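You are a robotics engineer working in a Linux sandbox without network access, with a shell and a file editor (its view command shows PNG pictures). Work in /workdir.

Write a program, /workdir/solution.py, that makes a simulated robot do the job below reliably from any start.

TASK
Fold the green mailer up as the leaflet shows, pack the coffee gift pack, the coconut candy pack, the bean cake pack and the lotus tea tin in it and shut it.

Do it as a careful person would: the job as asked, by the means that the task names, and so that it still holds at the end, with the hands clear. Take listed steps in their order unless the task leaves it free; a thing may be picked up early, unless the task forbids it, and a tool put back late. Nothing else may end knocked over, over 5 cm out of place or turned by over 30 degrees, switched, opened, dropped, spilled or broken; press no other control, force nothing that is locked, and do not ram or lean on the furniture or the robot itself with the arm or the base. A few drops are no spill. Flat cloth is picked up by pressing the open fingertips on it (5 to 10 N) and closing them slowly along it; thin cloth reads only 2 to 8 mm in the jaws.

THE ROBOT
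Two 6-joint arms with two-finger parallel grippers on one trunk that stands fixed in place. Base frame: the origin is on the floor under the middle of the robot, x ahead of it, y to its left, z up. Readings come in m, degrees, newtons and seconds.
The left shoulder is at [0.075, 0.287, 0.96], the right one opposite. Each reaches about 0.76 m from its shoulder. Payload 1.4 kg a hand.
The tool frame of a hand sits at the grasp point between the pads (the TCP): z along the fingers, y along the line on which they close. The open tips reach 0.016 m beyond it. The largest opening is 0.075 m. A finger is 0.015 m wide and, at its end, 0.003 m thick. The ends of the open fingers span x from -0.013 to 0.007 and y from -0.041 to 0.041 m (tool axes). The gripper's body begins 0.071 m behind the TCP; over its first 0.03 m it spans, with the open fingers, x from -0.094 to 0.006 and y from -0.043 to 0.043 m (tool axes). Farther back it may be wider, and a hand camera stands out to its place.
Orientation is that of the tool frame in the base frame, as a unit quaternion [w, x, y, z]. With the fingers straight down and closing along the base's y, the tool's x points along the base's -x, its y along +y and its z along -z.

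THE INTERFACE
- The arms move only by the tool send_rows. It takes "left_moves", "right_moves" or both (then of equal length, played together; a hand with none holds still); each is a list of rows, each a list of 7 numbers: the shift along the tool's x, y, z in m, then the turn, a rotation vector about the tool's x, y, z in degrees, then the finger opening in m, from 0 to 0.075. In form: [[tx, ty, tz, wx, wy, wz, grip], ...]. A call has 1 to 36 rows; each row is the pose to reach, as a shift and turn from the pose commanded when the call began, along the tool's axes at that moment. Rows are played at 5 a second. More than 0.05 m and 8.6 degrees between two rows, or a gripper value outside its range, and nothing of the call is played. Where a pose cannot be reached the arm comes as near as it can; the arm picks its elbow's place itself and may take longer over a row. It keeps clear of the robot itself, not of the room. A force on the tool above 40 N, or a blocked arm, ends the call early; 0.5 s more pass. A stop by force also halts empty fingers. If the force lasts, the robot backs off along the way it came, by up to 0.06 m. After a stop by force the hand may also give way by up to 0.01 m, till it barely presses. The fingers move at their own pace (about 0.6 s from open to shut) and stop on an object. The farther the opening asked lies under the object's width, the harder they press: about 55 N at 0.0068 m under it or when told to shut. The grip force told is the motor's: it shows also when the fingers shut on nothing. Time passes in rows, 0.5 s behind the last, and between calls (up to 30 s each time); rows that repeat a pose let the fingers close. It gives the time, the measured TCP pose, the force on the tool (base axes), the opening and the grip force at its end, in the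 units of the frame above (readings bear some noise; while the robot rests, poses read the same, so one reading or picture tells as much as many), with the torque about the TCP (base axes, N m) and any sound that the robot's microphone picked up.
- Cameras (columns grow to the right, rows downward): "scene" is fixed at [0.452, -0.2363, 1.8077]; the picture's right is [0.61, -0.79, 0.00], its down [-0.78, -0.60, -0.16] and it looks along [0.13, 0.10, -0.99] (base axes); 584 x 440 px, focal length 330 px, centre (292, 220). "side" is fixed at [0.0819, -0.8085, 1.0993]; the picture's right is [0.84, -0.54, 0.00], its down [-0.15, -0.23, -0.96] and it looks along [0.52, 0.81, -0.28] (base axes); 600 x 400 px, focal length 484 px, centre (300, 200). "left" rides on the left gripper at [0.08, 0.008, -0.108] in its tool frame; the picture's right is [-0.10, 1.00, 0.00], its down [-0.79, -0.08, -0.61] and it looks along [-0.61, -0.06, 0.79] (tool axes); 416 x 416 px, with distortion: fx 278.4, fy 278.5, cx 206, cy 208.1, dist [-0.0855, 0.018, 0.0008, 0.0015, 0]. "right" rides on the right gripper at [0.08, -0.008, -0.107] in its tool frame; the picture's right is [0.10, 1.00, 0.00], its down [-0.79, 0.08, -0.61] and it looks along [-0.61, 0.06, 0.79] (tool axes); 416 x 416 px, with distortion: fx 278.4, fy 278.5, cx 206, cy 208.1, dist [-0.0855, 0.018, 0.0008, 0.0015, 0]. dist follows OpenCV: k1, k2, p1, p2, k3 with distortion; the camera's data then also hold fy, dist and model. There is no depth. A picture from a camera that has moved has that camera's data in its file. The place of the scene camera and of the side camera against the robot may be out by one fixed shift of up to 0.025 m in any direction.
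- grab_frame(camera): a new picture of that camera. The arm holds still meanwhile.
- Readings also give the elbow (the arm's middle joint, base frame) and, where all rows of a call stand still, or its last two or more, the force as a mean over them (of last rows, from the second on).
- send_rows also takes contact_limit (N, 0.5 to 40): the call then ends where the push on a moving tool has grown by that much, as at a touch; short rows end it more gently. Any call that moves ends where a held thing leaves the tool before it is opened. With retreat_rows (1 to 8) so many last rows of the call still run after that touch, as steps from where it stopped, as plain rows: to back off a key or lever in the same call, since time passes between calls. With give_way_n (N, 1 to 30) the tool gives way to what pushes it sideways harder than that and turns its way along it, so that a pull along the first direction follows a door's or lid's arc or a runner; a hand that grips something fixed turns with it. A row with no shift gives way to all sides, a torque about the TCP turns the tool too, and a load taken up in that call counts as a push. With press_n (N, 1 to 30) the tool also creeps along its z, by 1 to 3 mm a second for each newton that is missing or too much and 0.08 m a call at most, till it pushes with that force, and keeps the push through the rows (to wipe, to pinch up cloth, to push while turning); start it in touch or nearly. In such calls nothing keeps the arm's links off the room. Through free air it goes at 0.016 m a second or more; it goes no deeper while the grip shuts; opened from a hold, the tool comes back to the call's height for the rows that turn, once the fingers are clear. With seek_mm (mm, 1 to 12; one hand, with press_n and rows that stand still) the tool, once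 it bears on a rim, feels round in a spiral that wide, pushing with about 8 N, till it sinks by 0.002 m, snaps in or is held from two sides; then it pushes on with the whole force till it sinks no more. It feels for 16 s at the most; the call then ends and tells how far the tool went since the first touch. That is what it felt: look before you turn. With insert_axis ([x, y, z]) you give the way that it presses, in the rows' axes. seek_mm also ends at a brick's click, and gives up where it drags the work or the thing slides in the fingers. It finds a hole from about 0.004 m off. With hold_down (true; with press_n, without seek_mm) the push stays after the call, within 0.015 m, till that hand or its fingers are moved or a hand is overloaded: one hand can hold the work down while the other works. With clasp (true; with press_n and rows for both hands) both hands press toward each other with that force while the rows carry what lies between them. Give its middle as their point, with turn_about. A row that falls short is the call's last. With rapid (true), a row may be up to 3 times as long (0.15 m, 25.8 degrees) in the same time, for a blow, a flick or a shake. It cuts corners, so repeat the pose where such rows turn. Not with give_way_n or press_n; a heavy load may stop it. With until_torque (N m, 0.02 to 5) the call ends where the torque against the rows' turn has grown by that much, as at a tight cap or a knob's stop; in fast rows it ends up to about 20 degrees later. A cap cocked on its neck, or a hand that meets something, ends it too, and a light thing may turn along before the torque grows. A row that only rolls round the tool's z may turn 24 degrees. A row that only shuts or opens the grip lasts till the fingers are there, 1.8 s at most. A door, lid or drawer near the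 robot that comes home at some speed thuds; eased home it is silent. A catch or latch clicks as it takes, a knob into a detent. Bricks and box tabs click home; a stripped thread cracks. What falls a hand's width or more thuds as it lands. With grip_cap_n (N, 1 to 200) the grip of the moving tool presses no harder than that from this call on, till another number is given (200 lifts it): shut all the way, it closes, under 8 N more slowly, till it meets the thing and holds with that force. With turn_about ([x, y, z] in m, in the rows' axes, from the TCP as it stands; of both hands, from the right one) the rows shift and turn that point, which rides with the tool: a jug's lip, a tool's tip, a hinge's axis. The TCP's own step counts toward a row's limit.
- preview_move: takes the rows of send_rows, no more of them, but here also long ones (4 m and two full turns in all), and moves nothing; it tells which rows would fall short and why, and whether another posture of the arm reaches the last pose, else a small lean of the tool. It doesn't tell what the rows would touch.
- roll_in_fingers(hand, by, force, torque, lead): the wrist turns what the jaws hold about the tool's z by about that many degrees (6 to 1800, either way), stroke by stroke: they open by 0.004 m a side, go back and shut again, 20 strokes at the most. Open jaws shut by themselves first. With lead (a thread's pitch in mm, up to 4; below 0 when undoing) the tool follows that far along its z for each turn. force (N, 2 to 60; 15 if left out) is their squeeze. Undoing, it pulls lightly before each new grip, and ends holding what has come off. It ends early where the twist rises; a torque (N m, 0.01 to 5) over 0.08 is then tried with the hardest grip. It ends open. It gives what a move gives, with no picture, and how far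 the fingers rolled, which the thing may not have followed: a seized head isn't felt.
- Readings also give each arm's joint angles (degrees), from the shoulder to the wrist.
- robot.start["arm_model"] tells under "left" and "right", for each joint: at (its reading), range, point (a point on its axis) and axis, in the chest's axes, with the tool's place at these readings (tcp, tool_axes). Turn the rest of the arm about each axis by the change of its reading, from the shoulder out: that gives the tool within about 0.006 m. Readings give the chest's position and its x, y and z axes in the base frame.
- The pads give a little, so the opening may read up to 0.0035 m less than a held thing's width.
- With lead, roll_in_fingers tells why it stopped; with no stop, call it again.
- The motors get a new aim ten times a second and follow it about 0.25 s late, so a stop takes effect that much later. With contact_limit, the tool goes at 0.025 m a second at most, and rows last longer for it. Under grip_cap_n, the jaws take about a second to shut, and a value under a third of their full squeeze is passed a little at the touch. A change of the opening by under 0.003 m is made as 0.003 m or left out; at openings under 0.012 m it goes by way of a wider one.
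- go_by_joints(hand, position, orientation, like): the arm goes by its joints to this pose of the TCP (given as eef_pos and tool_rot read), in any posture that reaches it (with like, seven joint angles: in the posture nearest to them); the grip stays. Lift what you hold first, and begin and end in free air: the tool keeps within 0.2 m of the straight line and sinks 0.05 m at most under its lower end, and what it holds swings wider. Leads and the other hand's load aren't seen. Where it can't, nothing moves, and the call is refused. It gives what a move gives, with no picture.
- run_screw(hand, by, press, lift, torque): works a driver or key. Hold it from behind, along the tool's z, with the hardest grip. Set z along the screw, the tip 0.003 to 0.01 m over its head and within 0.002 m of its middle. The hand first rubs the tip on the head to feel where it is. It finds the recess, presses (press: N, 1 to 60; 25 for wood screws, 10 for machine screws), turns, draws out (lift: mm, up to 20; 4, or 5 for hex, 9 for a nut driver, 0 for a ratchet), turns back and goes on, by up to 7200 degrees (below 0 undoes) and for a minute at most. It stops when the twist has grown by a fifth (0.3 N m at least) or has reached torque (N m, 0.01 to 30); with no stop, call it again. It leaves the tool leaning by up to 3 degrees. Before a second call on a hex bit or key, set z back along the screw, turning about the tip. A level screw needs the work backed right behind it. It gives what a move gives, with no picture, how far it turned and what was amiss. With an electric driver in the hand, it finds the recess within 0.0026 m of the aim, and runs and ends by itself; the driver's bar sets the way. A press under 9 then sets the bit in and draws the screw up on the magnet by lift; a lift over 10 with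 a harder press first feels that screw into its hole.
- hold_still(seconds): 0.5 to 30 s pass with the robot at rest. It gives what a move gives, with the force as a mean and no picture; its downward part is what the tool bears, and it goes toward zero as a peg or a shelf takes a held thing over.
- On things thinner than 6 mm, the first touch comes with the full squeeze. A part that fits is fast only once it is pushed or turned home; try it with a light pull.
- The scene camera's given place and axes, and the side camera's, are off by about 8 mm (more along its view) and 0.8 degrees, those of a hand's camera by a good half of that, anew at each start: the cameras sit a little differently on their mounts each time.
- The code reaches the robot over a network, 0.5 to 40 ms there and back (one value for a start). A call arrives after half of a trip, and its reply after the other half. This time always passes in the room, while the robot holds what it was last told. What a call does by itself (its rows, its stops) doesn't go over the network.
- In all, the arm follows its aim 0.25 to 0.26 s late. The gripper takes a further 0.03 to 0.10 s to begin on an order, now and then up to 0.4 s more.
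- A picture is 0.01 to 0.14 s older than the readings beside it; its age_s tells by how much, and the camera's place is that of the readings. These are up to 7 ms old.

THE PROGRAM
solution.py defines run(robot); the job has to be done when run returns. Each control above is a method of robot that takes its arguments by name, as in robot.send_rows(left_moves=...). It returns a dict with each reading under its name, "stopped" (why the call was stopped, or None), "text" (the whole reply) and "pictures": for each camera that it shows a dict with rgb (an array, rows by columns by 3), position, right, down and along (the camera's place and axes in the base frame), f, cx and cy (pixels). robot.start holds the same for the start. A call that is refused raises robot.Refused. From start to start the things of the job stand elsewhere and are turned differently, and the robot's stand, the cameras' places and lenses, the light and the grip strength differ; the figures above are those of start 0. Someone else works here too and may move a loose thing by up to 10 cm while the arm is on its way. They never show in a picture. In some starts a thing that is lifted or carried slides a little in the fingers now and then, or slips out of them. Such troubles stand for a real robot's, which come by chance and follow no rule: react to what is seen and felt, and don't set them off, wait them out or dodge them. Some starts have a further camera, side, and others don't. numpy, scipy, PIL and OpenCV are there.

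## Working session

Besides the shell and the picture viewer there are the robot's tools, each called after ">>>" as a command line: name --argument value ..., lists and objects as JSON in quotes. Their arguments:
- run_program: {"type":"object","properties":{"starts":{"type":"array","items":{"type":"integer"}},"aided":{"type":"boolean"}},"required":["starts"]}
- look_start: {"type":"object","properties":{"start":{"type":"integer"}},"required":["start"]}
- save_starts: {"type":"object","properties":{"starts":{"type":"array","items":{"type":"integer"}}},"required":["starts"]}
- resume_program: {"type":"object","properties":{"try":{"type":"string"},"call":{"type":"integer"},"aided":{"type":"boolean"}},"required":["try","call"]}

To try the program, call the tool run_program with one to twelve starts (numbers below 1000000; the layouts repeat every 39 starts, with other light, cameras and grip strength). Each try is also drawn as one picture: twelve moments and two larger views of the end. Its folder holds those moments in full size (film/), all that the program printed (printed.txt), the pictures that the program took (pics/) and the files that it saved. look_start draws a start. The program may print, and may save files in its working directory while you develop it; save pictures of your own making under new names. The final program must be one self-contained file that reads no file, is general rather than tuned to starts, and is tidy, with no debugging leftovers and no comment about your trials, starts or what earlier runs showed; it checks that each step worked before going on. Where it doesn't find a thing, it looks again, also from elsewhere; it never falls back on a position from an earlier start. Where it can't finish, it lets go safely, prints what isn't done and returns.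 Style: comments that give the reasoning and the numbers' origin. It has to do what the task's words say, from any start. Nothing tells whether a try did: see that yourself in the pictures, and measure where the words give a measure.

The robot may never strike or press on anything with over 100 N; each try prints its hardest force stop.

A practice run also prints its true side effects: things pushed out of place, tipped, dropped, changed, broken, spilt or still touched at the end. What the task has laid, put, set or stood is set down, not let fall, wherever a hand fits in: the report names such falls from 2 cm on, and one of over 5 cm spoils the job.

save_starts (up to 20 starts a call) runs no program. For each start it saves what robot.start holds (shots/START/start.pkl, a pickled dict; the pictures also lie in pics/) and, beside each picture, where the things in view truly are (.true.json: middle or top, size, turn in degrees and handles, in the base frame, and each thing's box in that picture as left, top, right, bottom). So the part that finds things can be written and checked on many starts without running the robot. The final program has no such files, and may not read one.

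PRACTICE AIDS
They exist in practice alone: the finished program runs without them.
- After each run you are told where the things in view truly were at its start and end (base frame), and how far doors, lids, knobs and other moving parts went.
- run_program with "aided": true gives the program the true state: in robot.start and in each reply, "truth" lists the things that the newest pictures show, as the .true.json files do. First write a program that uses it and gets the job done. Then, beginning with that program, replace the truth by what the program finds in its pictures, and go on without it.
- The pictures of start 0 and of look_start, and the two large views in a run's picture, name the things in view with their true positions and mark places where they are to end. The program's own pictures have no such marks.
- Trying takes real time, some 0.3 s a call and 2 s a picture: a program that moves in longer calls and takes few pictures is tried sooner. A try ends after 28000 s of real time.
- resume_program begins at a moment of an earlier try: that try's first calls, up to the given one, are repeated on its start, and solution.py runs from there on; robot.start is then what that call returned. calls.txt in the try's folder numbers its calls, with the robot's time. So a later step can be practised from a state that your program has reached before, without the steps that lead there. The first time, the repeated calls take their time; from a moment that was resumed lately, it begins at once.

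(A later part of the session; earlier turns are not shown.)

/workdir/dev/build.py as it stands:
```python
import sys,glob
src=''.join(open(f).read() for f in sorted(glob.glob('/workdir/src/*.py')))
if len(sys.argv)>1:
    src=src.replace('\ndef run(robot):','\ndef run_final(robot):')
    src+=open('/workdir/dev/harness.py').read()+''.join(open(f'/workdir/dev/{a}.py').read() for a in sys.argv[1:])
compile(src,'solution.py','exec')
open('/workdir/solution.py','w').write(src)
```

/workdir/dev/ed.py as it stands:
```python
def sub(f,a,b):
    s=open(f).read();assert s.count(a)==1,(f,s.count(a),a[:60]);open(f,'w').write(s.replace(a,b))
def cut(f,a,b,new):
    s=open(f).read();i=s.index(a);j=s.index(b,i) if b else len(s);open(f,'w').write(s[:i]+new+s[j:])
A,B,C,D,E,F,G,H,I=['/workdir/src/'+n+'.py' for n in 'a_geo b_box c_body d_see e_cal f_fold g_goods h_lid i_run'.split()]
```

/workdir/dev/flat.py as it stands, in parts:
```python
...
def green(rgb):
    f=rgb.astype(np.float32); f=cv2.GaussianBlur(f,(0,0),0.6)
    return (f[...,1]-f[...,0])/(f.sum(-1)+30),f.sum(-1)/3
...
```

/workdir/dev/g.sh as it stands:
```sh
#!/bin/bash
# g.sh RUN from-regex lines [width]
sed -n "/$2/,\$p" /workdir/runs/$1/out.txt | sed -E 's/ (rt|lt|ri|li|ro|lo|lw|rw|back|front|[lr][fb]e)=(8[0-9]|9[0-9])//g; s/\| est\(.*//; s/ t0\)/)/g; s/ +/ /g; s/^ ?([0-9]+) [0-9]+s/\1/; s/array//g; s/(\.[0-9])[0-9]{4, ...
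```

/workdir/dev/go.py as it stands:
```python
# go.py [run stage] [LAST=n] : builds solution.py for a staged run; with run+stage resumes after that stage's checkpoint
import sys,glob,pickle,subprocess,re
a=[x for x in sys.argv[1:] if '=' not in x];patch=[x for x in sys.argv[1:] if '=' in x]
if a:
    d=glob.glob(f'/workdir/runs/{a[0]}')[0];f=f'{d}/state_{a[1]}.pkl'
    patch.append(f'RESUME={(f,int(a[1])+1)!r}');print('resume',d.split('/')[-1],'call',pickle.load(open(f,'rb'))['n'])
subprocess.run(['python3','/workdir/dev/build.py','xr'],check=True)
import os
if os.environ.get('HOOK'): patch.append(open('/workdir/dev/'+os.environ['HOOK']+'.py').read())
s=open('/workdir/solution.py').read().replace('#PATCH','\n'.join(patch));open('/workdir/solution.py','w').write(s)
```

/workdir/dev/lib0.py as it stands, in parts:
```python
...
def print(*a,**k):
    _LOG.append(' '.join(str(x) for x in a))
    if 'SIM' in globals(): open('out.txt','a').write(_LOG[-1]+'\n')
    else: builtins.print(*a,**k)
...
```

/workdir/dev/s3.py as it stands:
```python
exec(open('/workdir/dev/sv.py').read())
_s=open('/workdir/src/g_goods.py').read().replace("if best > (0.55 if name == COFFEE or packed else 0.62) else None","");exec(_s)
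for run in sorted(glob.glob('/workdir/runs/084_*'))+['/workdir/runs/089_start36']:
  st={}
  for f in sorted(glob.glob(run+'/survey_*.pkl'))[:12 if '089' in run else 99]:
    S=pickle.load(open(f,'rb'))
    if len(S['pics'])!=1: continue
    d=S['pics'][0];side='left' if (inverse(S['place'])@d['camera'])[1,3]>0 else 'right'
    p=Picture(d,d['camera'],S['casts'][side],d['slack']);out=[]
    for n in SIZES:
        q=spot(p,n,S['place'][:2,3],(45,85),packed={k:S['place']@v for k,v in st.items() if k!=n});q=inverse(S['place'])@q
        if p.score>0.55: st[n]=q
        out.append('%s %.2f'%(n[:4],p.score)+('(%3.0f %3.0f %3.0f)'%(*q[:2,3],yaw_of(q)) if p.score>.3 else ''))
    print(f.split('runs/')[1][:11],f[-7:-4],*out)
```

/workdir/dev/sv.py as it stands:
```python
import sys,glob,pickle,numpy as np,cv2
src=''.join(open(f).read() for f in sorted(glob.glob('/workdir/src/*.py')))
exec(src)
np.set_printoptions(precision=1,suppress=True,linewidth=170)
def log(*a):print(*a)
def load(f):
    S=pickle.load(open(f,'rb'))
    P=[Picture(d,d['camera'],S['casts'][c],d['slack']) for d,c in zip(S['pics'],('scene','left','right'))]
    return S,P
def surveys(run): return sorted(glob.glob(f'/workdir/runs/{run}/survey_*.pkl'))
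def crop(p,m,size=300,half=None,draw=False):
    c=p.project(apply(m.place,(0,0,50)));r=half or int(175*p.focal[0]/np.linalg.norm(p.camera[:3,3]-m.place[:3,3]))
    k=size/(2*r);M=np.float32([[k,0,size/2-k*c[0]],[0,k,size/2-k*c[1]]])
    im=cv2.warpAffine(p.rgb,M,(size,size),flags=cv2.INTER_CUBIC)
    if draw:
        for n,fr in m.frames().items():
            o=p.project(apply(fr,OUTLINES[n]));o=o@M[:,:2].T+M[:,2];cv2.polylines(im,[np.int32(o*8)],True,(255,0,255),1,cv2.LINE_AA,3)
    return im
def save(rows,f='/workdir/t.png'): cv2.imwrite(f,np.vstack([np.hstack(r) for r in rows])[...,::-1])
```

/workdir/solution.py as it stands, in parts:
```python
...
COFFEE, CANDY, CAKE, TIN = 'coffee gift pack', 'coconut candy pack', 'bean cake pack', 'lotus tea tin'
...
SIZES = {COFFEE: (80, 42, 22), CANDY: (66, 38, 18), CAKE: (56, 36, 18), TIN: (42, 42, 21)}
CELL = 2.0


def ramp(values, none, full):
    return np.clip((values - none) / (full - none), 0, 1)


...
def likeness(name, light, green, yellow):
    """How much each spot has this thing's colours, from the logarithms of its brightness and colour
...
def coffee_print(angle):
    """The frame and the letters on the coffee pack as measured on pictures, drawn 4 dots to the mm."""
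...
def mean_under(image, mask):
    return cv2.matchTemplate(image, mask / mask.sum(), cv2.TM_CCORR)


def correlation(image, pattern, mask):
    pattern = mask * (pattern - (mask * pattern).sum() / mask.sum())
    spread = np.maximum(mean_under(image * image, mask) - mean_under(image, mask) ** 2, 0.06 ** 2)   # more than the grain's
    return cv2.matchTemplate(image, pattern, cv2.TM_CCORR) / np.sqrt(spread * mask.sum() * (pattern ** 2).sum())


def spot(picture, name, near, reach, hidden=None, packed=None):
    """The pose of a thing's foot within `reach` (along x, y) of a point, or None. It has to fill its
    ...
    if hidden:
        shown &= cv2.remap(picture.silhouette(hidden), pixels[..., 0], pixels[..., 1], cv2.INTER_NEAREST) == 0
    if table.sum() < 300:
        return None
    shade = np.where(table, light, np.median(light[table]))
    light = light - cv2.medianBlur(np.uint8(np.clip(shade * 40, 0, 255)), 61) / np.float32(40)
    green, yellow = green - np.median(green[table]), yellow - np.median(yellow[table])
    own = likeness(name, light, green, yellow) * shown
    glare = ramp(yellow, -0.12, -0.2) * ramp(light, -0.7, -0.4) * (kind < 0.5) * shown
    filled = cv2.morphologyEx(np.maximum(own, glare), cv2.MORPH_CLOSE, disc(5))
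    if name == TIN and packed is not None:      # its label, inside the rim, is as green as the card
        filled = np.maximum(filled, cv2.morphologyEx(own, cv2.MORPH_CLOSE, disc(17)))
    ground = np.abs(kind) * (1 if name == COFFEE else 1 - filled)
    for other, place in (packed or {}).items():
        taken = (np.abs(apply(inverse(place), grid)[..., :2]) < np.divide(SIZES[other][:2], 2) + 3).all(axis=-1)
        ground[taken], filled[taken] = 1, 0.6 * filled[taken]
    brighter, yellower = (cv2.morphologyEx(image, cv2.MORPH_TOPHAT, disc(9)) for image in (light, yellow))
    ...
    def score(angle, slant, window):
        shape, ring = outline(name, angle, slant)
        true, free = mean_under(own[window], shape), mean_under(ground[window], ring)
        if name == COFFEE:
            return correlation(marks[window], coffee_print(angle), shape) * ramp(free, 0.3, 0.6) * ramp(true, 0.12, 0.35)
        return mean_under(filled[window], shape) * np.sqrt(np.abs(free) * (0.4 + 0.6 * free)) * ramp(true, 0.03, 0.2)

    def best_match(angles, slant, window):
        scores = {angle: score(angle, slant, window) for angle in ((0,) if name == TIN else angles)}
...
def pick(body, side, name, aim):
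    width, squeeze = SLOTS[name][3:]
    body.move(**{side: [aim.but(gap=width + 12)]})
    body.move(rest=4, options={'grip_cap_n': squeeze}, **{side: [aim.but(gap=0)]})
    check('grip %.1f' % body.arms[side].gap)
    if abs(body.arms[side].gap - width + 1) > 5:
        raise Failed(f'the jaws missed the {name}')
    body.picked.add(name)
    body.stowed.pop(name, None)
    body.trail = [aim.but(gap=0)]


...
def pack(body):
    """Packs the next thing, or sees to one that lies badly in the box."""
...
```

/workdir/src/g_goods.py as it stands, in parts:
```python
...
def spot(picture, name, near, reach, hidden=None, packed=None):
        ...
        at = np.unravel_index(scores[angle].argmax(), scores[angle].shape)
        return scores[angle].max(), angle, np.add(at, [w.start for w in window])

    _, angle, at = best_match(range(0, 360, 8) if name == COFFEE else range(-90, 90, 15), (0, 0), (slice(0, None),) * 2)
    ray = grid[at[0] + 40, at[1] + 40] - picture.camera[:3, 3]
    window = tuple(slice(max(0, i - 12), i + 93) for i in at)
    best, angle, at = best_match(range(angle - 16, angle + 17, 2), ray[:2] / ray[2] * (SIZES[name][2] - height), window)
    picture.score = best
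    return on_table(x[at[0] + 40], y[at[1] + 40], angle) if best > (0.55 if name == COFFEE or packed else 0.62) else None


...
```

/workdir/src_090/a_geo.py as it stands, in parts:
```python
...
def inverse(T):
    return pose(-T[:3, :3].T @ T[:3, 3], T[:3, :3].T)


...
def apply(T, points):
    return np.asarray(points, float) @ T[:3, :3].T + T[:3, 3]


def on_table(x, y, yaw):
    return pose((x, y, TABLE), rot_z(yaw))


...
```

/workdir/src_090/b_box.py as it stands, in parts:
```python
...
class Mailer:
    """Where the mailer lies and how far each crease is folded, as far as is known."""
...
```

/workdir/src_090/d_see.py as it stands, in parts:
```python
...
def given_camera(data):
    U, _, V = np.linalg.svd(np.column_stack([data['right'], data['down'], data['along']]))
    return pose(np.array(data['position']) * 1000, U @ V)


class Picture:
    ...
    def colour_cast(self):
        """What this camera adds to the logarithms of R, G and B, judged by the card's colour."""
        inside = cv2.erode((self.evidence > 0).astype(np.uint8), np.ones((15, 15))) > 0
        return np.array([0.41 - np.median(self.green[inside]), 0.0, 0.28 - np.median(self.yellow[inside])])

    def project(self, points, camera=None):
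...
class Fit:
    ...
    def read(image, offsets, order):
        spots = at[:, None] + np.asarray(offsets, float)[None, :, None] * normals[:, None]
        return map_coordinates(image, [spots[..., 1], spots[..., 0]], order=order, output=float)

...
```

```bash
cd /workdir && cat dev/ld.py | head -8; cat > dev/g6.py <<'E'
# confusion test: each detector on each thing, scene shots + hand pictures of runs
exec(open('/workdir/dev/sv.py').read())
import json,os
from PIL import Image,ImageDraw
from multiprocessing import Pool
L=pickle.load(open('/workdir/dev/layouts.pkl','rb'))
names=[n for n in SIZES if n[:4] in (sys.argv[1] if len(sys.argv)>1 else 'coff coco bean lotu')]
def truth(s): return {n:np.array(L[s%39][n]) for n in SIZES}
cases=[]
for s in sorted(int(os.path.basename(d)) for d in glob.glob('/workdir/shots/*')):
    d=pickle.load(open(f'/workdir/shots/{s}/start.pkl','rb'))['pictures']['scene'];p=Picture(d,given_camera(d))
    cases+=[('scene',f'{s}',(d,given_camera(d),p.colour_cast()),n,truth(s)[n]) for n in SIZES]
for r in sorted(glob.glob('/workdir/runs/08[0-4]*_start*')+glob.glob('/workdir/runs/09*_start*')):
    s=int(r.split('start')[-1]);st=glob.glob(r+'/state_*.pkl')
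    try: casts=pickle.load(open(sorted(st)[0],'rb'))['rest']['casts']
    except Exception: continue
    count={}
    for f in sorted(glob.glob(r+'/pics/*_left.json')+glob.glob(r+'/pics/*_right.json')):
        d=json.load(open(f));cam=given_camera(d)
        for n in SIZES:
            t=truth(s)[n];l=apply(inverse(cam),[*t[:2],735])
            if l[2]>60 and np.linalg.norm(l)<300 and abs(l[0]/l[2])<.2 and -.55<l[1]/l[2]<-.1 and count.get(n,0)<1 and int(os.path.basename(f)[:3])>60:
                count[n]=1;d['rgb']=np.array(Image.open(f[:-5]+'.png').convert('RGB'))
                cases.append(('hand',r[-12:-6].strip('/s')+' %d '%s+os.path.basename(f)[:3],(d,cam,casts[f.split('_')[-1][:-5]]),n,t))
def hidden(p,n,t):
    T=on_table(*t[:2],0);g=np.array([(x,y,15) for x in range(-24,25,6) for y in range(-24,25,6)]);u=p.project(apply(T,g)).round().astype(int)
    u=np.clip(u,0,np.array(p.green.shape[::-1])-1);return ((np.abs(p.green[u[:,1],u[:,0]])<.07)&((p.logs[u[:,1],u[:,0],1]<4.6)|(n in(COFFEE,CAKE)))&(np.abs(p.yellow[u[:,1],u[:,0]])<.1)).mean()>.15
def one(c):
    cv2.setNumThreads(1);kind,tag,a,n,t=c;p=Picture(*a)
    if kind=='scene' and hidden(p,n,t): return None
    out={}
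    for m in names: p.score=0;spot(p,m,t[:2],(26,26));out[m]=p.score
    cx,cy=p.project([*t[:2],735]).round().astype(int);h=25 if kind=='scene' else 90
    return kind,tag,n,out,Image.fromarray(p.rgb).crop((cx-h,cy-h,cx+h,cy+h)).resize((120,120),Image.LANCZOS)
R=[r for r in Pool(4).map(one,cases) if r];bad=[];np.set_printoptions(precision=2)
for m in names:
  for kind in('scene','hand'):
    print(m[:4],kind,end=': ')
    for n in SIZES:
        a=sorted([r for r in R if r[0]==kind and r[2]==n],key=lambda r:r[3][m]*(1 if n==m else -1));v=np.array([r[3][m] for r in a])
        print(n[:4],v[:5] if n==m else v[:2],'med %.2f n%d'%(np.median(v),len(v)) if n==m else '',end=' ')
        for r in a[:5]:
            if (r[3][m]<.65 if n==m else r[3][m]>.5): im=r[4].copy();ImageDraw.Draw(im).text((1,1),'%s\n%s %.2f'%(r[1],m[:4],r[3][m]),fill=(0,255,255));bad.append(im)
    print()
W=Image.new('RGB',(1200,120*((len(bad)-1)//10+1) or 10))
for i,im in enumerate(bad): W.paste(im,(i%10*120,i//10*120))
W.save('/workdir/t.png')
E
nproc; time python3 dev/g6.py
```

```text
import glob,pickle,sys,os
exec(''.join(open(f).read() for f in sorted(glob.glob('/workdir/src/*.py'))))
np.set_printoptions(precision=2,suppress=True,linewidth=170)
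2
coff scene: coff [0.47 0.52 0.52 0.57 0.6 ] med 0.68 n29 coco [0.32 0.31]  bean [0.58 0.56]  lotu [0.39 0.29]  
coff hand: coff [0.41 0.44 0.63 0.64 0.64] med 0.70 n24 coco [0.51 0.35]  bean [0.54 0.53]  lotu [0.29 0.28]  
coco scene: coff [0.39 0.2 ]  coco [0.52 0.56 0.66 0.73 0.76] med 0.98 n55 bean [0.21 0.06]  lotu [0.62 0.62]  
coco hand: coff [0.87 0.85]  coco [0.8  0.84 0.84 0.85 0.85] med 0.89 n20 bean [0.07 0.07]  lotu [0.64 0.62]  
bean scene: coff [0.53 0.39]  coco [0. 0.]  bean [0.55 0.57 0.67 0.7  0.86] med 0.99 n34 lotu [0.24 0.13]  
bean hand: coff [0.5  0.41]  coco [0.09 0.02]  bean [0.34 0.67 0.69 0.69 0.86] med 0.95 n20 lotu [0.07 0.05]  
lotu scene: coff [ 0.01 -0.  ]  coco [0.02 0.01]  bean [0.06 0.04]  lotu [0.46 0.57 0.62 0.67 0.71] med 0.98 n56 
lotu hand: coff [0.58 0.58]  coco [0.08 0.03]  bean [0.04 0.01]  lotu [0.74 0.75 0.76 0.78 0.79] med 0.88 n19 
real	0m53.594s
user	1m41.924s
sys	0m0.367s
```

View /workdir/t.png

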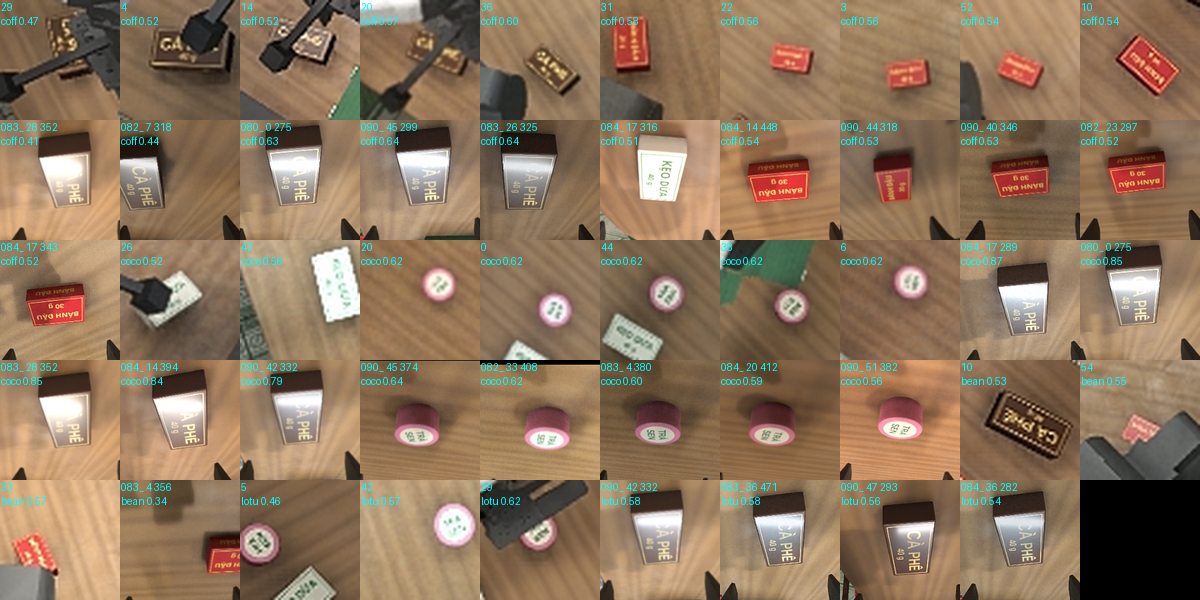

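```bash
cd /workdir && python3 - <<'E'
exec(open('/workdir/dev/ed.py').read())
sub(G,"""    glare = ramp(yellow, -0.12, -0.2)""","""    foreign = likeness(LOOKALIKE[name], light, green, yellow) if name in LOOKALIKE else 0 * own
    glare = ramp(yellow, -0.12, -0.2)""")
sub(G,"""        true, free = mean_under(own[window], shape), mean_under(ground[window], ring)
        if name == COFFEE:
            return correlation(marks[window], coffee_print(angle), shape) * ramp(free, 0.3, 0.6) * ramp(true, 0.12, 0.35)
        return mean_under(filled[window], shape) * np.sqrt(np.abs(free) * (0.4 + 0.6 * free)) * ramp(true, 0.03, 0.2)
""","""        true, free = mean_under(own[window], shape), mean_under(ground[window], ring)
        pure = 1 - ramp(mean_under(foreign[window], shape), 0.12, 0.45)
        if name == COFFEE:
            return correlation(marks[window], coffee_print(angle), shape) * ramp(free, 0.3, 0.6) * ramp(true, 0.12, 0.35) * pure
        return mean_under(filled[window], shape) * np.sqrt(np.abs(free) * (0.4 + 0.6 * free)) * ramp(true, 0.03, 0.2) * pure
""")
sub(G,"CELL = 2.0\n","# The cake pack has a print much like the coffee's, and the tin's label is as white as the candy pack.\nLOOKALIKE = {COFFEE: CAKE, CANDY: TIN}\nCELL = 2.0\n")
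sub(G,"abs(body.arms[side].gap - width + 1) > 5","abs(body.arms[side].gap - width + 1) > 3.5")
E
python3 dev/g6.py "coff coco"; cat > dev/g7.py <<'E'
# whole-table search on every parked scene picture just before packing
exec(open('/workdir/dev/sv.py').read())
import json,os
from PIL import Image
L=pickle.load(open('/workdir/dev/layouts.pkl','rb'))
for r in sorted(glob.glob('/workdir/runs/08[234]*_start*')+glob.glob('/workdir/runs/09*_start*')):
    s=int(r.split('start')[-1]);fs=[f for f in sorted(glob.glob(r+'/survey_*.pkl')) if len(pickle.load(open(f,'rb'))['pics'])>1]
    if not fs: continue
    S,P=load(fs[0]);m=Mailer(S['place'],S['folds']);p=P[0];t=L[s%39][COFFEE]
    spot(p,COFFEE,t[:2],(26,26),m);a=p.score
    spot(p,COFFEE,(430,-200),(250,300),m);b=p.score
    print('%d:%.2f/%.2f'%(s,a,b),end=' ')
E
python3 dev/g7.py
```

```text
coff scene: coff [0.46 0.47 0.48 0.52 0.52] med 0.65 n29 coco [0.32 0.31]  bean [0.21 0.19]  lotu [0.39 0.29]  
coff hand: coff [0.41 0.44 0.63 0.64 0.64] med 0.69 n24 coco [0.51 0.35]  bean [0.26 0.2 ]  lotu [0.29 0.28]  
coco scene: coff [0.39 0.2 ]  coco [0.52 0.56 0.66 0.73 0.76] med 0.98 n55 bean [0.21 0.06]  lotu [0.47 0.41]  
coco hand: coff [0.87 0.85]  coco [0.8  0.84 0.84 0.85 0.85] med 0.89 n20 bean [0.07 0.07]  lotu [0.28 0.28]  
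18:0.63/0.39 2:0.74/0.53 23:0.46/0.51 33:0.56/0.56 7:0.52/0.63 26:0.76/0.58 27:0.54/0.43 28:0.52/0.56 29:0.51/0.37 36:0.59/0.32 4:0.59/0.38 14:0.71/0.55 17:0.55/0.57 20:0.63/0.44 27:0.54/0.46 29:0.51/0.38 36:0.58/0.37 40:0.74/0.55 42:0.52/0.51 44:0.56/0.48 45:0.53/0.53 47:0.57/0.32 51:0.64/0.44 
```

```bash
cd /workdir && cat > dev/g7.py <<'E'
# whole-table search on every parked scene picture just before packing
exec(open('/workdir/dev/sv.py').read())
exec(open('/workdir/src/g_goods.py').read().replace("if best > (","if best > -9*("))
from PIL import Image,ImageDraw
L=pickle.load(open('/workdir/dev/layouts.pkl','rb'));ims=[];seen=set()
for r in sorted(glob.glob('/workdir/runs/08[234]*_start*')+glob.glob('/workdir/runs/09*_start*')):
    s=int(r.split('start')[-1]);fs=[f for f in sorted(glob.glob(r+'/survey_*.pkl')) if len(pickle.load(open(f,'rb'))['pics'])>1]
    if not fs or s in seen: continue
    seen.add(s);S,P=load(fs[0]);m=Mailer(S['place'],S['folds']);p=P[0];t=L[s%39][COFFEE]
    for near,reach in ((t[:2],(26,26)),((430,-200),(250,300))):
        T=spot(p,COFFEE,near,reach,m);cx,cy=p.project([*T[:2,3],740]).round().astype(int);h=22
        im=Image.fromarray(p.rgb).crop((cx-h,cy-h,cx+h,cy+h)).resize((120,120),Image.LANCZOS);ImageDraw.Draw(im).text((1,1),'%d %.2f'%(s,p.score),fill=(0,255,255));ims.append(im)
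        print('%.2f'%p.score,end='/' if reach[0]<30 else ' ')
W=Image.new('RGB',(1200,120*((len(ims)-1)//10+1)))
for i,im in enumerate(ims): W.paste(im,(i%10*120,i//10*120))
W.save('/workdir/t.png')
E
python3 dev/g7.py
```

```text
0.63/0.39 0.74/0.53 0.46/0.51 0.56/0.56 0.52/0.63 0.76/0.58 0.54/0.43 0.52/0.56 0.51/0.37 0.59/0.32 0.59/0.38 0.71/0.55 0.55/0.57 0.63/0.44 0.74/0.55 0.52/0.51 0.56/0.48 0.53/0.53 0.57/0.32 0.64/0.44 
```

View /workdir/t.png

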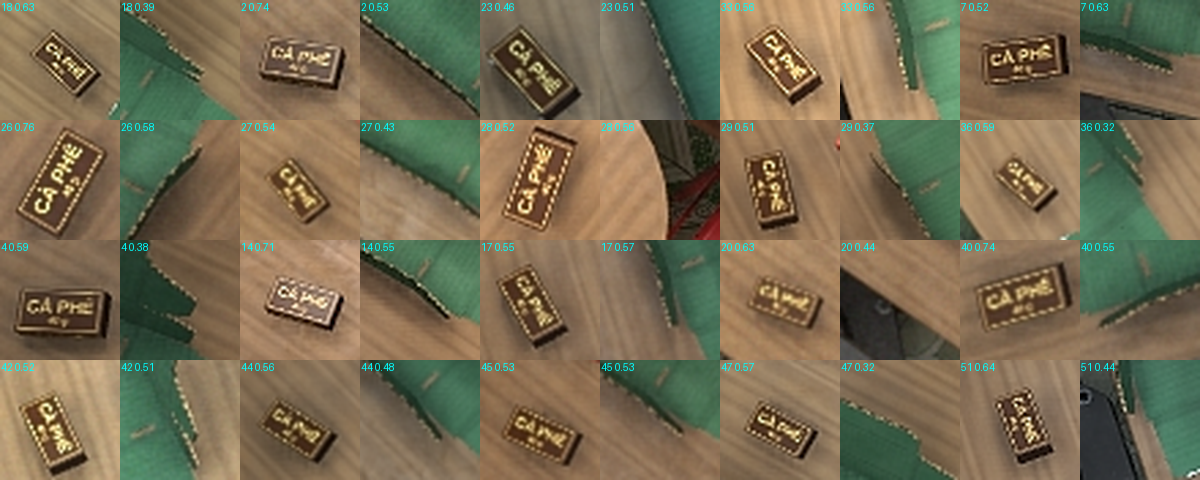

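```bash
cd /workdir && python3 - <<'E'
exec(open('/workdir/dev/ed.py').read())
sub(G,"""    foreign = likeness(LOOKALIKE[name], light, green, yellow) if name in LOOKALIKE else 0 * own
""","""    foreign = np.zeros_like(own)
    if name == COFFEE:      # the cake pack has a like print, and the card's cut edge looks like a frame
        foreign = ramp(green, -0.15, -0.3) * ramp(light, -0.9, -0.5) + np.float32(2 * ((kind > 0.5) | ~shown))
    if name == CANDY:       # the tin's label is as white as this pack
        foreign = likeness(TIN, light, green, yellow)
""")
sub(G,"# The cake pack has a print much like the coffee's, and the tin's label is as white as the candy pack.\nLOOKALIKE = {COFFEE: CAKE, CANDY: TIN}\n","")
sub(G,"ramp(free, 0.3, 0.6) * ramp(true","ramp(free, 0.45, 0.8) * ramp(true")
E
python3 dev/g6.py "coff"; python3 dev/g7.py; echo; python3 dev/s3.py | cut -c1-40 | awk '{printf "%s ", $4}'
```

```text
coff scene: coff [0.38 0.46 0.52 0.52 0.56] med 0.66 n29 coco [0.32 0.31]  bean [0.27 0.25]  lotu [0.28 0.22]  
coff hand: coff [0.41 0.44 0.63 0.64 0.64] med 0.70 n24 coco [0.51 0.35]  bean [0.46 0.44]  lotu [0.28 0.27]  
0.63/0.23 0.74/0.30 0.64/0.31 0.61/0.27 0.72/0.35 0.76/0.23 0.54/0.19 0.73/0.40 0.58/0.22 0.59/0.21 0.67/0.30 0.71/0.25 0.60/0.22 0.63/0.20 0.74/0.30 0.55/0.25 0.56/0.25 0.53/0.21 0.62/0.29 0.72/0.22 
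0.86( 0.86( 0.86( 0.86( 0.86( 0.86( 0.84( 0.78( 0.72( 0.82( 0.80( 0.59( 0.73( 0.54( 0.83( 0.85( 0.85( 0.80( 0.66( -0.00 0.83( 0.87( 0.71( 0.67( 0.84( 0.81( 0.86( 0.87( 0.85( 0.83( 0.53( 0.79( 0.87( 0.85( 0.89( 0.84( 
```

```bash
cd /workdir && python3 - <<'E'
exec(open('/workdir/dev/ed.py').read())
sub(G,"""            return correlation(marks[window], coffee_print(angle), shape) * ramp(free, 0.45, 0.8) * ramp(true, 0.12, 0.35) * pure
""","""            free = ramp(free, 0.45, 0.8) if packed is None else 1
            return correlation(marks[window], coffee_print(angle), shape) * free * ramp(true, 0.12, 0.35) * pure
""")
sub(G,"(0.55 if name == COFFEE or packed else 0.62)","(0.52 if name == COFFEE else 0.55 if packed else 0.62)")
E
sed -i 's/\.replace("if best > (0.55 if name == COFFEE or packed else 0.62) else None","")/.replace("if best > (","if best > -9*(")/' dev/s3.py;  python3 dev/s3.py | cut -c1-40 | awk '{printf "%s ", $4}'; echo; dev/g.sh 090_start44 "over" 40 120 | grep -E "over|rolled|down gap|side" | head; dev/g.sh 090_start45 "over" 40 120 | grep -E "over|rolled|down gap|side" | head -12; cat src/h_lid.py
```

```text
0.86( 0.86( 0.86( 0.86( 0.86( 0.86( 0.84( 0.84( 0.83( 0.85( 0.82( 0.84( 0.81( 0.87( 0.83( 0.85( 0.85( 0.89( 0.77( -0.00 0.83( 0.87( 0.85( 0.85( 0.87( 0.81( 0.86( 0.87( 0.85( 0.83( 0.56( 0.79( 0.87( 0.85( 0.89( 0.87( 
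106 over | r[-21 -78 80] | rw=3 rbe=-1 back=135 box(396 14 0 y-1) 
140 rolled | l[-43 18 42] r[ 84 -71 107] | rw=4 front=106 rbe=-4 back=76 lbe=-4 box(402 7 0 y-2) 
confirm the left side flap was not caught 0 163 726
232 left over | l[-17 75 31] r[ 58 -75 116] | rw=4 li=56 lid=1 box(402 4 0 y-4) 
236 rolled gap 9.0 | l[-20 95 36] r[ 58 -75 116] | rw=4 lt=60 li=119 lid=2 box(402 4 0 y-3) 
240 down gap 17.9 | l[-24 97 33] r[ 58 -75 116] | rw=5 lid=2 box(400 3 0 y-3) 
243 side | l[-20 81 84] r[ 58 -75 116] | rw=4 lid=2 tf=-1 box(401 4 1 y-3) 
246 first side | l[-20 80 83] r[ 62 -165 113] | rw=8 box(403 6 0 y-3) 
87 over | l[-19 76 79] | lw=3 lbe=-1 back=135 box(399 -30 0 y-1) 
121 rolled | l[ 83 71 107] r[-44 -19 40] | lw=3 front=106 lid=-1 lbe=-5 back=76 rbe=-5 box(401 -27 0 y2) 
confirm the right side flap was not caught 0 24 1181
213 right over | l[ 59 76 112] r[-16 -75 32] | lw=4 ri=54 box(406 -27 0 y3) 
217 rolled gap 9.2 | l[ 59 76 112] r[-20 -96 38] | lw=4 rt=67 ri=113 box(406 -27 0 y3) 
221 down gap 17.6 | l[ 59 76 112] r[-22 -98 34] | lw=5 box(405 -26 0 y2) 
224 side | l[ 59 76 112] r[-20 -80 85] | lw=4 tf=-1 box(406 -27 0 y2) 
227 first side | l[ 63 165 112] r[-20 -80 85] | lw=8 box(404 -32 0 y2) 


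# ---------------------------------------------------------------- shutting

HINGE = np.array([WALL_X, 0, LID_X - WALL_X + CARD / 2])
LID, TUCK = TUCK_X - LID_X, 51.3
# Here both hands reach the lid from their sides.
SHUTTING_PLACE = on_table(385, 0, 0)


def bring_to_middle(body):
    """The hand on the side it has to go to draws the box along by its front wall."""
    for _ in range(3):
        off = inverse(SHUTTING_PLACE) @ body.mailer.place
        if np.abs(off[:2, 3]).max() < 14 and abs(yaw_of(off)) < 5:
            return
        half = Half(body, 'left' if off[1, 3] > 0 else 'right')
        hold_wall(half, 0)
        body.mailer.place = SHUTTING_PLACE
        half.move(hold=[wall_grip(half)], step=12, swing=3, rest=1)
        release_wall(half)
        recognise(body, lid=3)
        check('middle')
    raise Failed('the box does not slide to where it can be shut')


def on_tuck(lid, tuck, radius, y, off=0.0):
    """A point of the tuck, `off` its middle plane toward the outside."""
    return HINGE + (0, y, 0) + rot_y(-lid) @ (LID * UP + rot_y(-tuck) @ (off, 0, radius))


# A crease yields at about 1.1 N mm for each mm of its length: 190 for the tuck, 110 for a wing.

def crease_tuck(half):
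    """Bends the tuck no farther than it needs to get in: its springing back is what holds the lid shut.
    The hand turns later than the tuck, or the fingers would ride up on its rim."""
    def behind(angle, torque=0.0, out=0):
        return half.aim(on_tuck(0, angle, 40, 48 + out, 5), sideways(np.interp(angle, (20, 100), (-10, 45))), 0,
                        rot_y(-angle) @ (-torque / 36, 0, 0))

    half.travel(behind(-30, out=70))
    half.move([behind(-30)])
    for first, last in ((-20, 20), (30, 60), (70, 100)):
        against(half, [behind(a, np.interp(a, (0, 20, 100), (0, 160, 190))) for a in range(first, last + 1, 10)], step=8, swing=8, rest=1)
        check('tuck %d' % last)
    against(half, [behind(80, 110), behind(60, 30), behind(40), behind(20)], step=15, swing=15)
    half.move([behind(20, out=70)])
    half.body.mailer.folds['tuck'] = 42
    check('tuck')


def fold_wing(half):
    """Sweeps a wing forward and squeezes it onto the lid; it springs back to 90 degrees."""
    def sweep(angle, torque=0.0, out=0, wider=0):
        """The finger nearer the robot follows the wing; the other one stays behind the lid."""
        along, normal = np.array([-sin(angle), cos(angle), 0]), np.array([-cos(angle), -sin(angle), 0])
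        p = (WALL_X, WING_Y + out, 116) + 37 * along - (np.interp(angle, (0, 60), (4.5, 2)) + wider) * normal
        gap = 45 if angle <= 90 else WALL_X + np.interp(angle, (90, 130, 170), (8.5, 6, 1)) - p[0]
        return half.aim(p, sideways(0), gap, torque / 37 * normal, -1)

    half.travel(sweep(-40, out=40))
    half.move([sweep(-40)], step=15)
    check('at wing')
    for first, last in ((-30, 40), (50, 90), (100, 130), (140, 170)):
        against(half, [sweep(a, np.interp(a, (0, 20, 130, 160), (0, 90, 110, 0))) for a in range(first, last + 1, 10)], step=8, rest=1)
        check('wing %d gap %.1f' % (last, half.worker.gap))
    half.move([sweep(a, wider=3) for a in (150, 130, 110, 90)] + [sweep(90, out=50)], step=15)
    half.body.mailer.folds[half.side + ' wing'] = 90
    check('wing')


def seize(half, grip, out, down):
    """Takes a panel from the side and presses the box on the table by it."""
    half.travel(grip.but(half.body.mailer.place[:3, 1] * out * half.s, gap=50))
    half.move([grip.but(gap=50)])
    half.move([grip], rest=2)
    half.move([grip.but(force=-down * UP)])


def unhand(half, out):
    grip = half.worker.aim.but(force=(0, 0, 0))
    half.move([grip, grip, grip.but(gap=24), grip.but(gap=24), grip.but(half.body.mailer.place[:3, 1] * out * half.s, gap=24)])


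def by_tuck(half, lid, tuck, down=0):
    return half.aim(on_tuck(lid, tuck, 22, 68), sideways(min(64, lid + tuck)), 0, -down * UP)


# The least folds that will do. A wing at less than this would come down on the side wall's top.
LID_FLAPS = {'tuck': 27, 'right wing': 78, 'left wing': 78}


def crease_lid(body):
    """Folds the tuck and the right wing, and in the next round the left wing. The other hand
    holds the box by the lid while its own wing is flat, and by the tuck after that."""
    bring_to_middle(body)
    folds = body.mailer.folds
    missing = [name for name, least in LID_FLAPS.items() if folds[name] < least]
    half, other = (Half(body, side) for side in (SIGN if missing == ['left wing'] else reversed(SIGN)))
    by_lid = other.side == 'left' and folds['left wing'] < 40
    if by_lid:
        seize(other, pinch(other, 90, rise=22), 95, 9)
    else:
        seize(other, by_tuck(other, 0, 50), 60, 5)
    if 'tuck' in missing:
        crease_tuck(half)
    if half.side + ' wing' in missing:
        fold_wing(half)
    unhand(other, 95 if by_lid else 60)


def lid_creased(body):
    fit = recognise(body, lid=3, tuck=8)
    body.mailer.folds.update({name: flap_angle(fit, name)[0] for name in LID_FLAPS})
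    log('flaps', {name: body.mailer.folds[name] for name in LID_FLAPS})
    return all(body.mailer.folds[name] >= least for name, least in LID_FLAPS.items())


def on_flap(half, lid, tuck, torque=0.0, lid_torque=0.0):
    """The nearer finger on the tuck, with the force that gives both creases these torques. Once the
    tuck is square the other finger bears on the lid, so the first cannot slip off the rim."""
    gap, forward = 52, 26
    radius = min(40, (gap * cos(lid - forward) - 5.3) / sin(tuck))      # 5.3: half the card and the tip's corner
    across = torque / radius
    along = (lid_torque - across * (radius + LID * cos(tuck))) / (LID * sin(tuck))
    return half.aim(on_tuck(lid, tuck, radius, 10, CARD / 2), facing(forward, 35), gap,
                    rot_y(-lid - tuck) @ (-across, 0, along), -1)


def lower_lid(half):
    """Brings the lid half way down with a finger on the tuck. While the tuck is too steep for
    that, the other hand draws it forward."""
    other, folds = Half(half.body, half.holder.side), half.body.mailer.folds
    steep = folds['lid'] + folds['tuck'] < 68
    if steep:
        seize(other, by_tuck(other, folds['lid'], folds['tuck']), 60, 5)
        other.move([by_tuck(other, (folds['lid'] + 25) / 2, 48, 5), by_tuck(other, 25, 45, 4)], step=6, rest=1)
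        folds.update(lid=25, tuck=45)
    lid, tuck = folds['lid'], folds['tuck']
    landing = on_flap(half, lid, tuck)
    half.travel(landing.but(30 * UP))
    half.move([landing.but(5 * UP), landing, on_flap(half, lid + 1, tuck + 3, 50, 200)], step=10)
    check('landed')
    if steep:
        unhand(other, 60)
    half.move([on_flap(half, a, max(54, tuck + 6), 60, 200) for a in np.linspace(lid, 46, 4)[1:]], step=8, rest=1)
    folds.update(lid=46, tuck=54)
    check('handed')


def tuck_in(half):
    """Bends the tuck under while the lid goes down. Its rim passes the front wall's top with the
    lid at 63 degrees, and has to be at 103 by then; 112 leaves 8 mm to spare."""
    extra = np.zeros(3)
    for lid, tuck in ((50, 65), (53, 78), (54, 90), (55, 100), (57, 108), (60, 111), (63, 112), (66, 110)):
        aim = on_flap(half, lid, tuck, np.interp(tuck, (45, 80), (0, 200)), 200)
        for _ in range(3):
            half.move([aim.but(force=aim.force + extra)], step=5, rest=2)
            # The arm gives by about 5 mm a newton, so what it lacks in place it lacks in force.
            error = (aim.p - half.worker.here(aim.tip).p) * (1, 0, 1)
            check('bend %d %d e%s f%s gap %.0f' % (lid, tuck, error[::2], (aim.force + extra)[::2], half.worker.gap))
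            extra = np.clip(extra + 0.14 * error, -3, 3)
            if np.linalg.norm(error) < 3.5:
                break
        if np.linalg.norm(error) > 10:
            half.move([aim.but((-15, 0, rise), force=(0, 0, 0), gap=OPEN) for rise in (15, 80)])
            raise Failed('the tuck does not bend under')
    half.move([on_lid(half, 70, 3, 20, 52)], step=4)


def on_lid(half, lid, down, forward=14, gap=62):
    """The farther finger on the lid, 42 mm from its front edge."""
    return half.aim(on_tuck(lid, 0, -42, 10, 5.3), facing(forward, 35), gap, -down * UP, 1)


def press_lid(half):
    half.move([on_lid(half, *press) for press in ((74, 3), (80, 4), (86, 5), (90, 7), (90, 9))], step=4, rest=2)
    # Pictures hardly tell the last degrees, but the finger does: on a shut lid it stands 62 to 64 mm high.
    half.body.pressed_shut = half.reached(half.worker)[2] < 68
    check('pressed')
    half.move([on_lid(half, 90, 0), on_lid(half, 80, 0)], step=5)
    half.move([on_lid(half, 80, 0).but((-20, 0, 70))])


def shut_lid(body):
    half, other = (Half(body, side) for side in SIGN)
    if body.mailer.folds['lid'] > 68:       # the tuck is in already
        half.travel(on_lid(half, 60, 0).but(30 * UP))
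        press_lid(half)
        return
    if body.mailer.folds['lid'] < 20:
        bring_to_middle(body)
    lower_lid(half)
    # The other hand stands on the table behind the box, which would slide away otherwise. It is
    # turned by its fingers' taper, so that a finger's back lies flat on the wall.
    stop = other.aim((WALL_X + 10, -25, 0), facing(6, 38) @ rot_x(17))
    other.travel(stop.but((12, 0, 35)))
    other.move([stop.but((8, 0, 10))] + touch_down(stop, 12))
    check('stop')
    tuck_in(half)
    press_lid(half)
    let_go(half, (10, 0, 40))
    body.mailer.folds.update(lid=90, tuck=88)


def lid_shut(body):
    """A lid whose tuck is not behind the front wall springs back to about 50 degrees."""
    guesses = ((0, 42), (15, 50), (30, 55), (45, 55), (60, 60), (90, 88))
    recognise(body, [{'lid': lid, 'tuck': tuck} for lid, tuck in guesses], lid=6, tuck=8)
    return body.mailer.folds['lid'] > 78 and body.pressed_shut
```

```bash
cd /workdir && python3 dev/go.py
```

```text
(no output)
```

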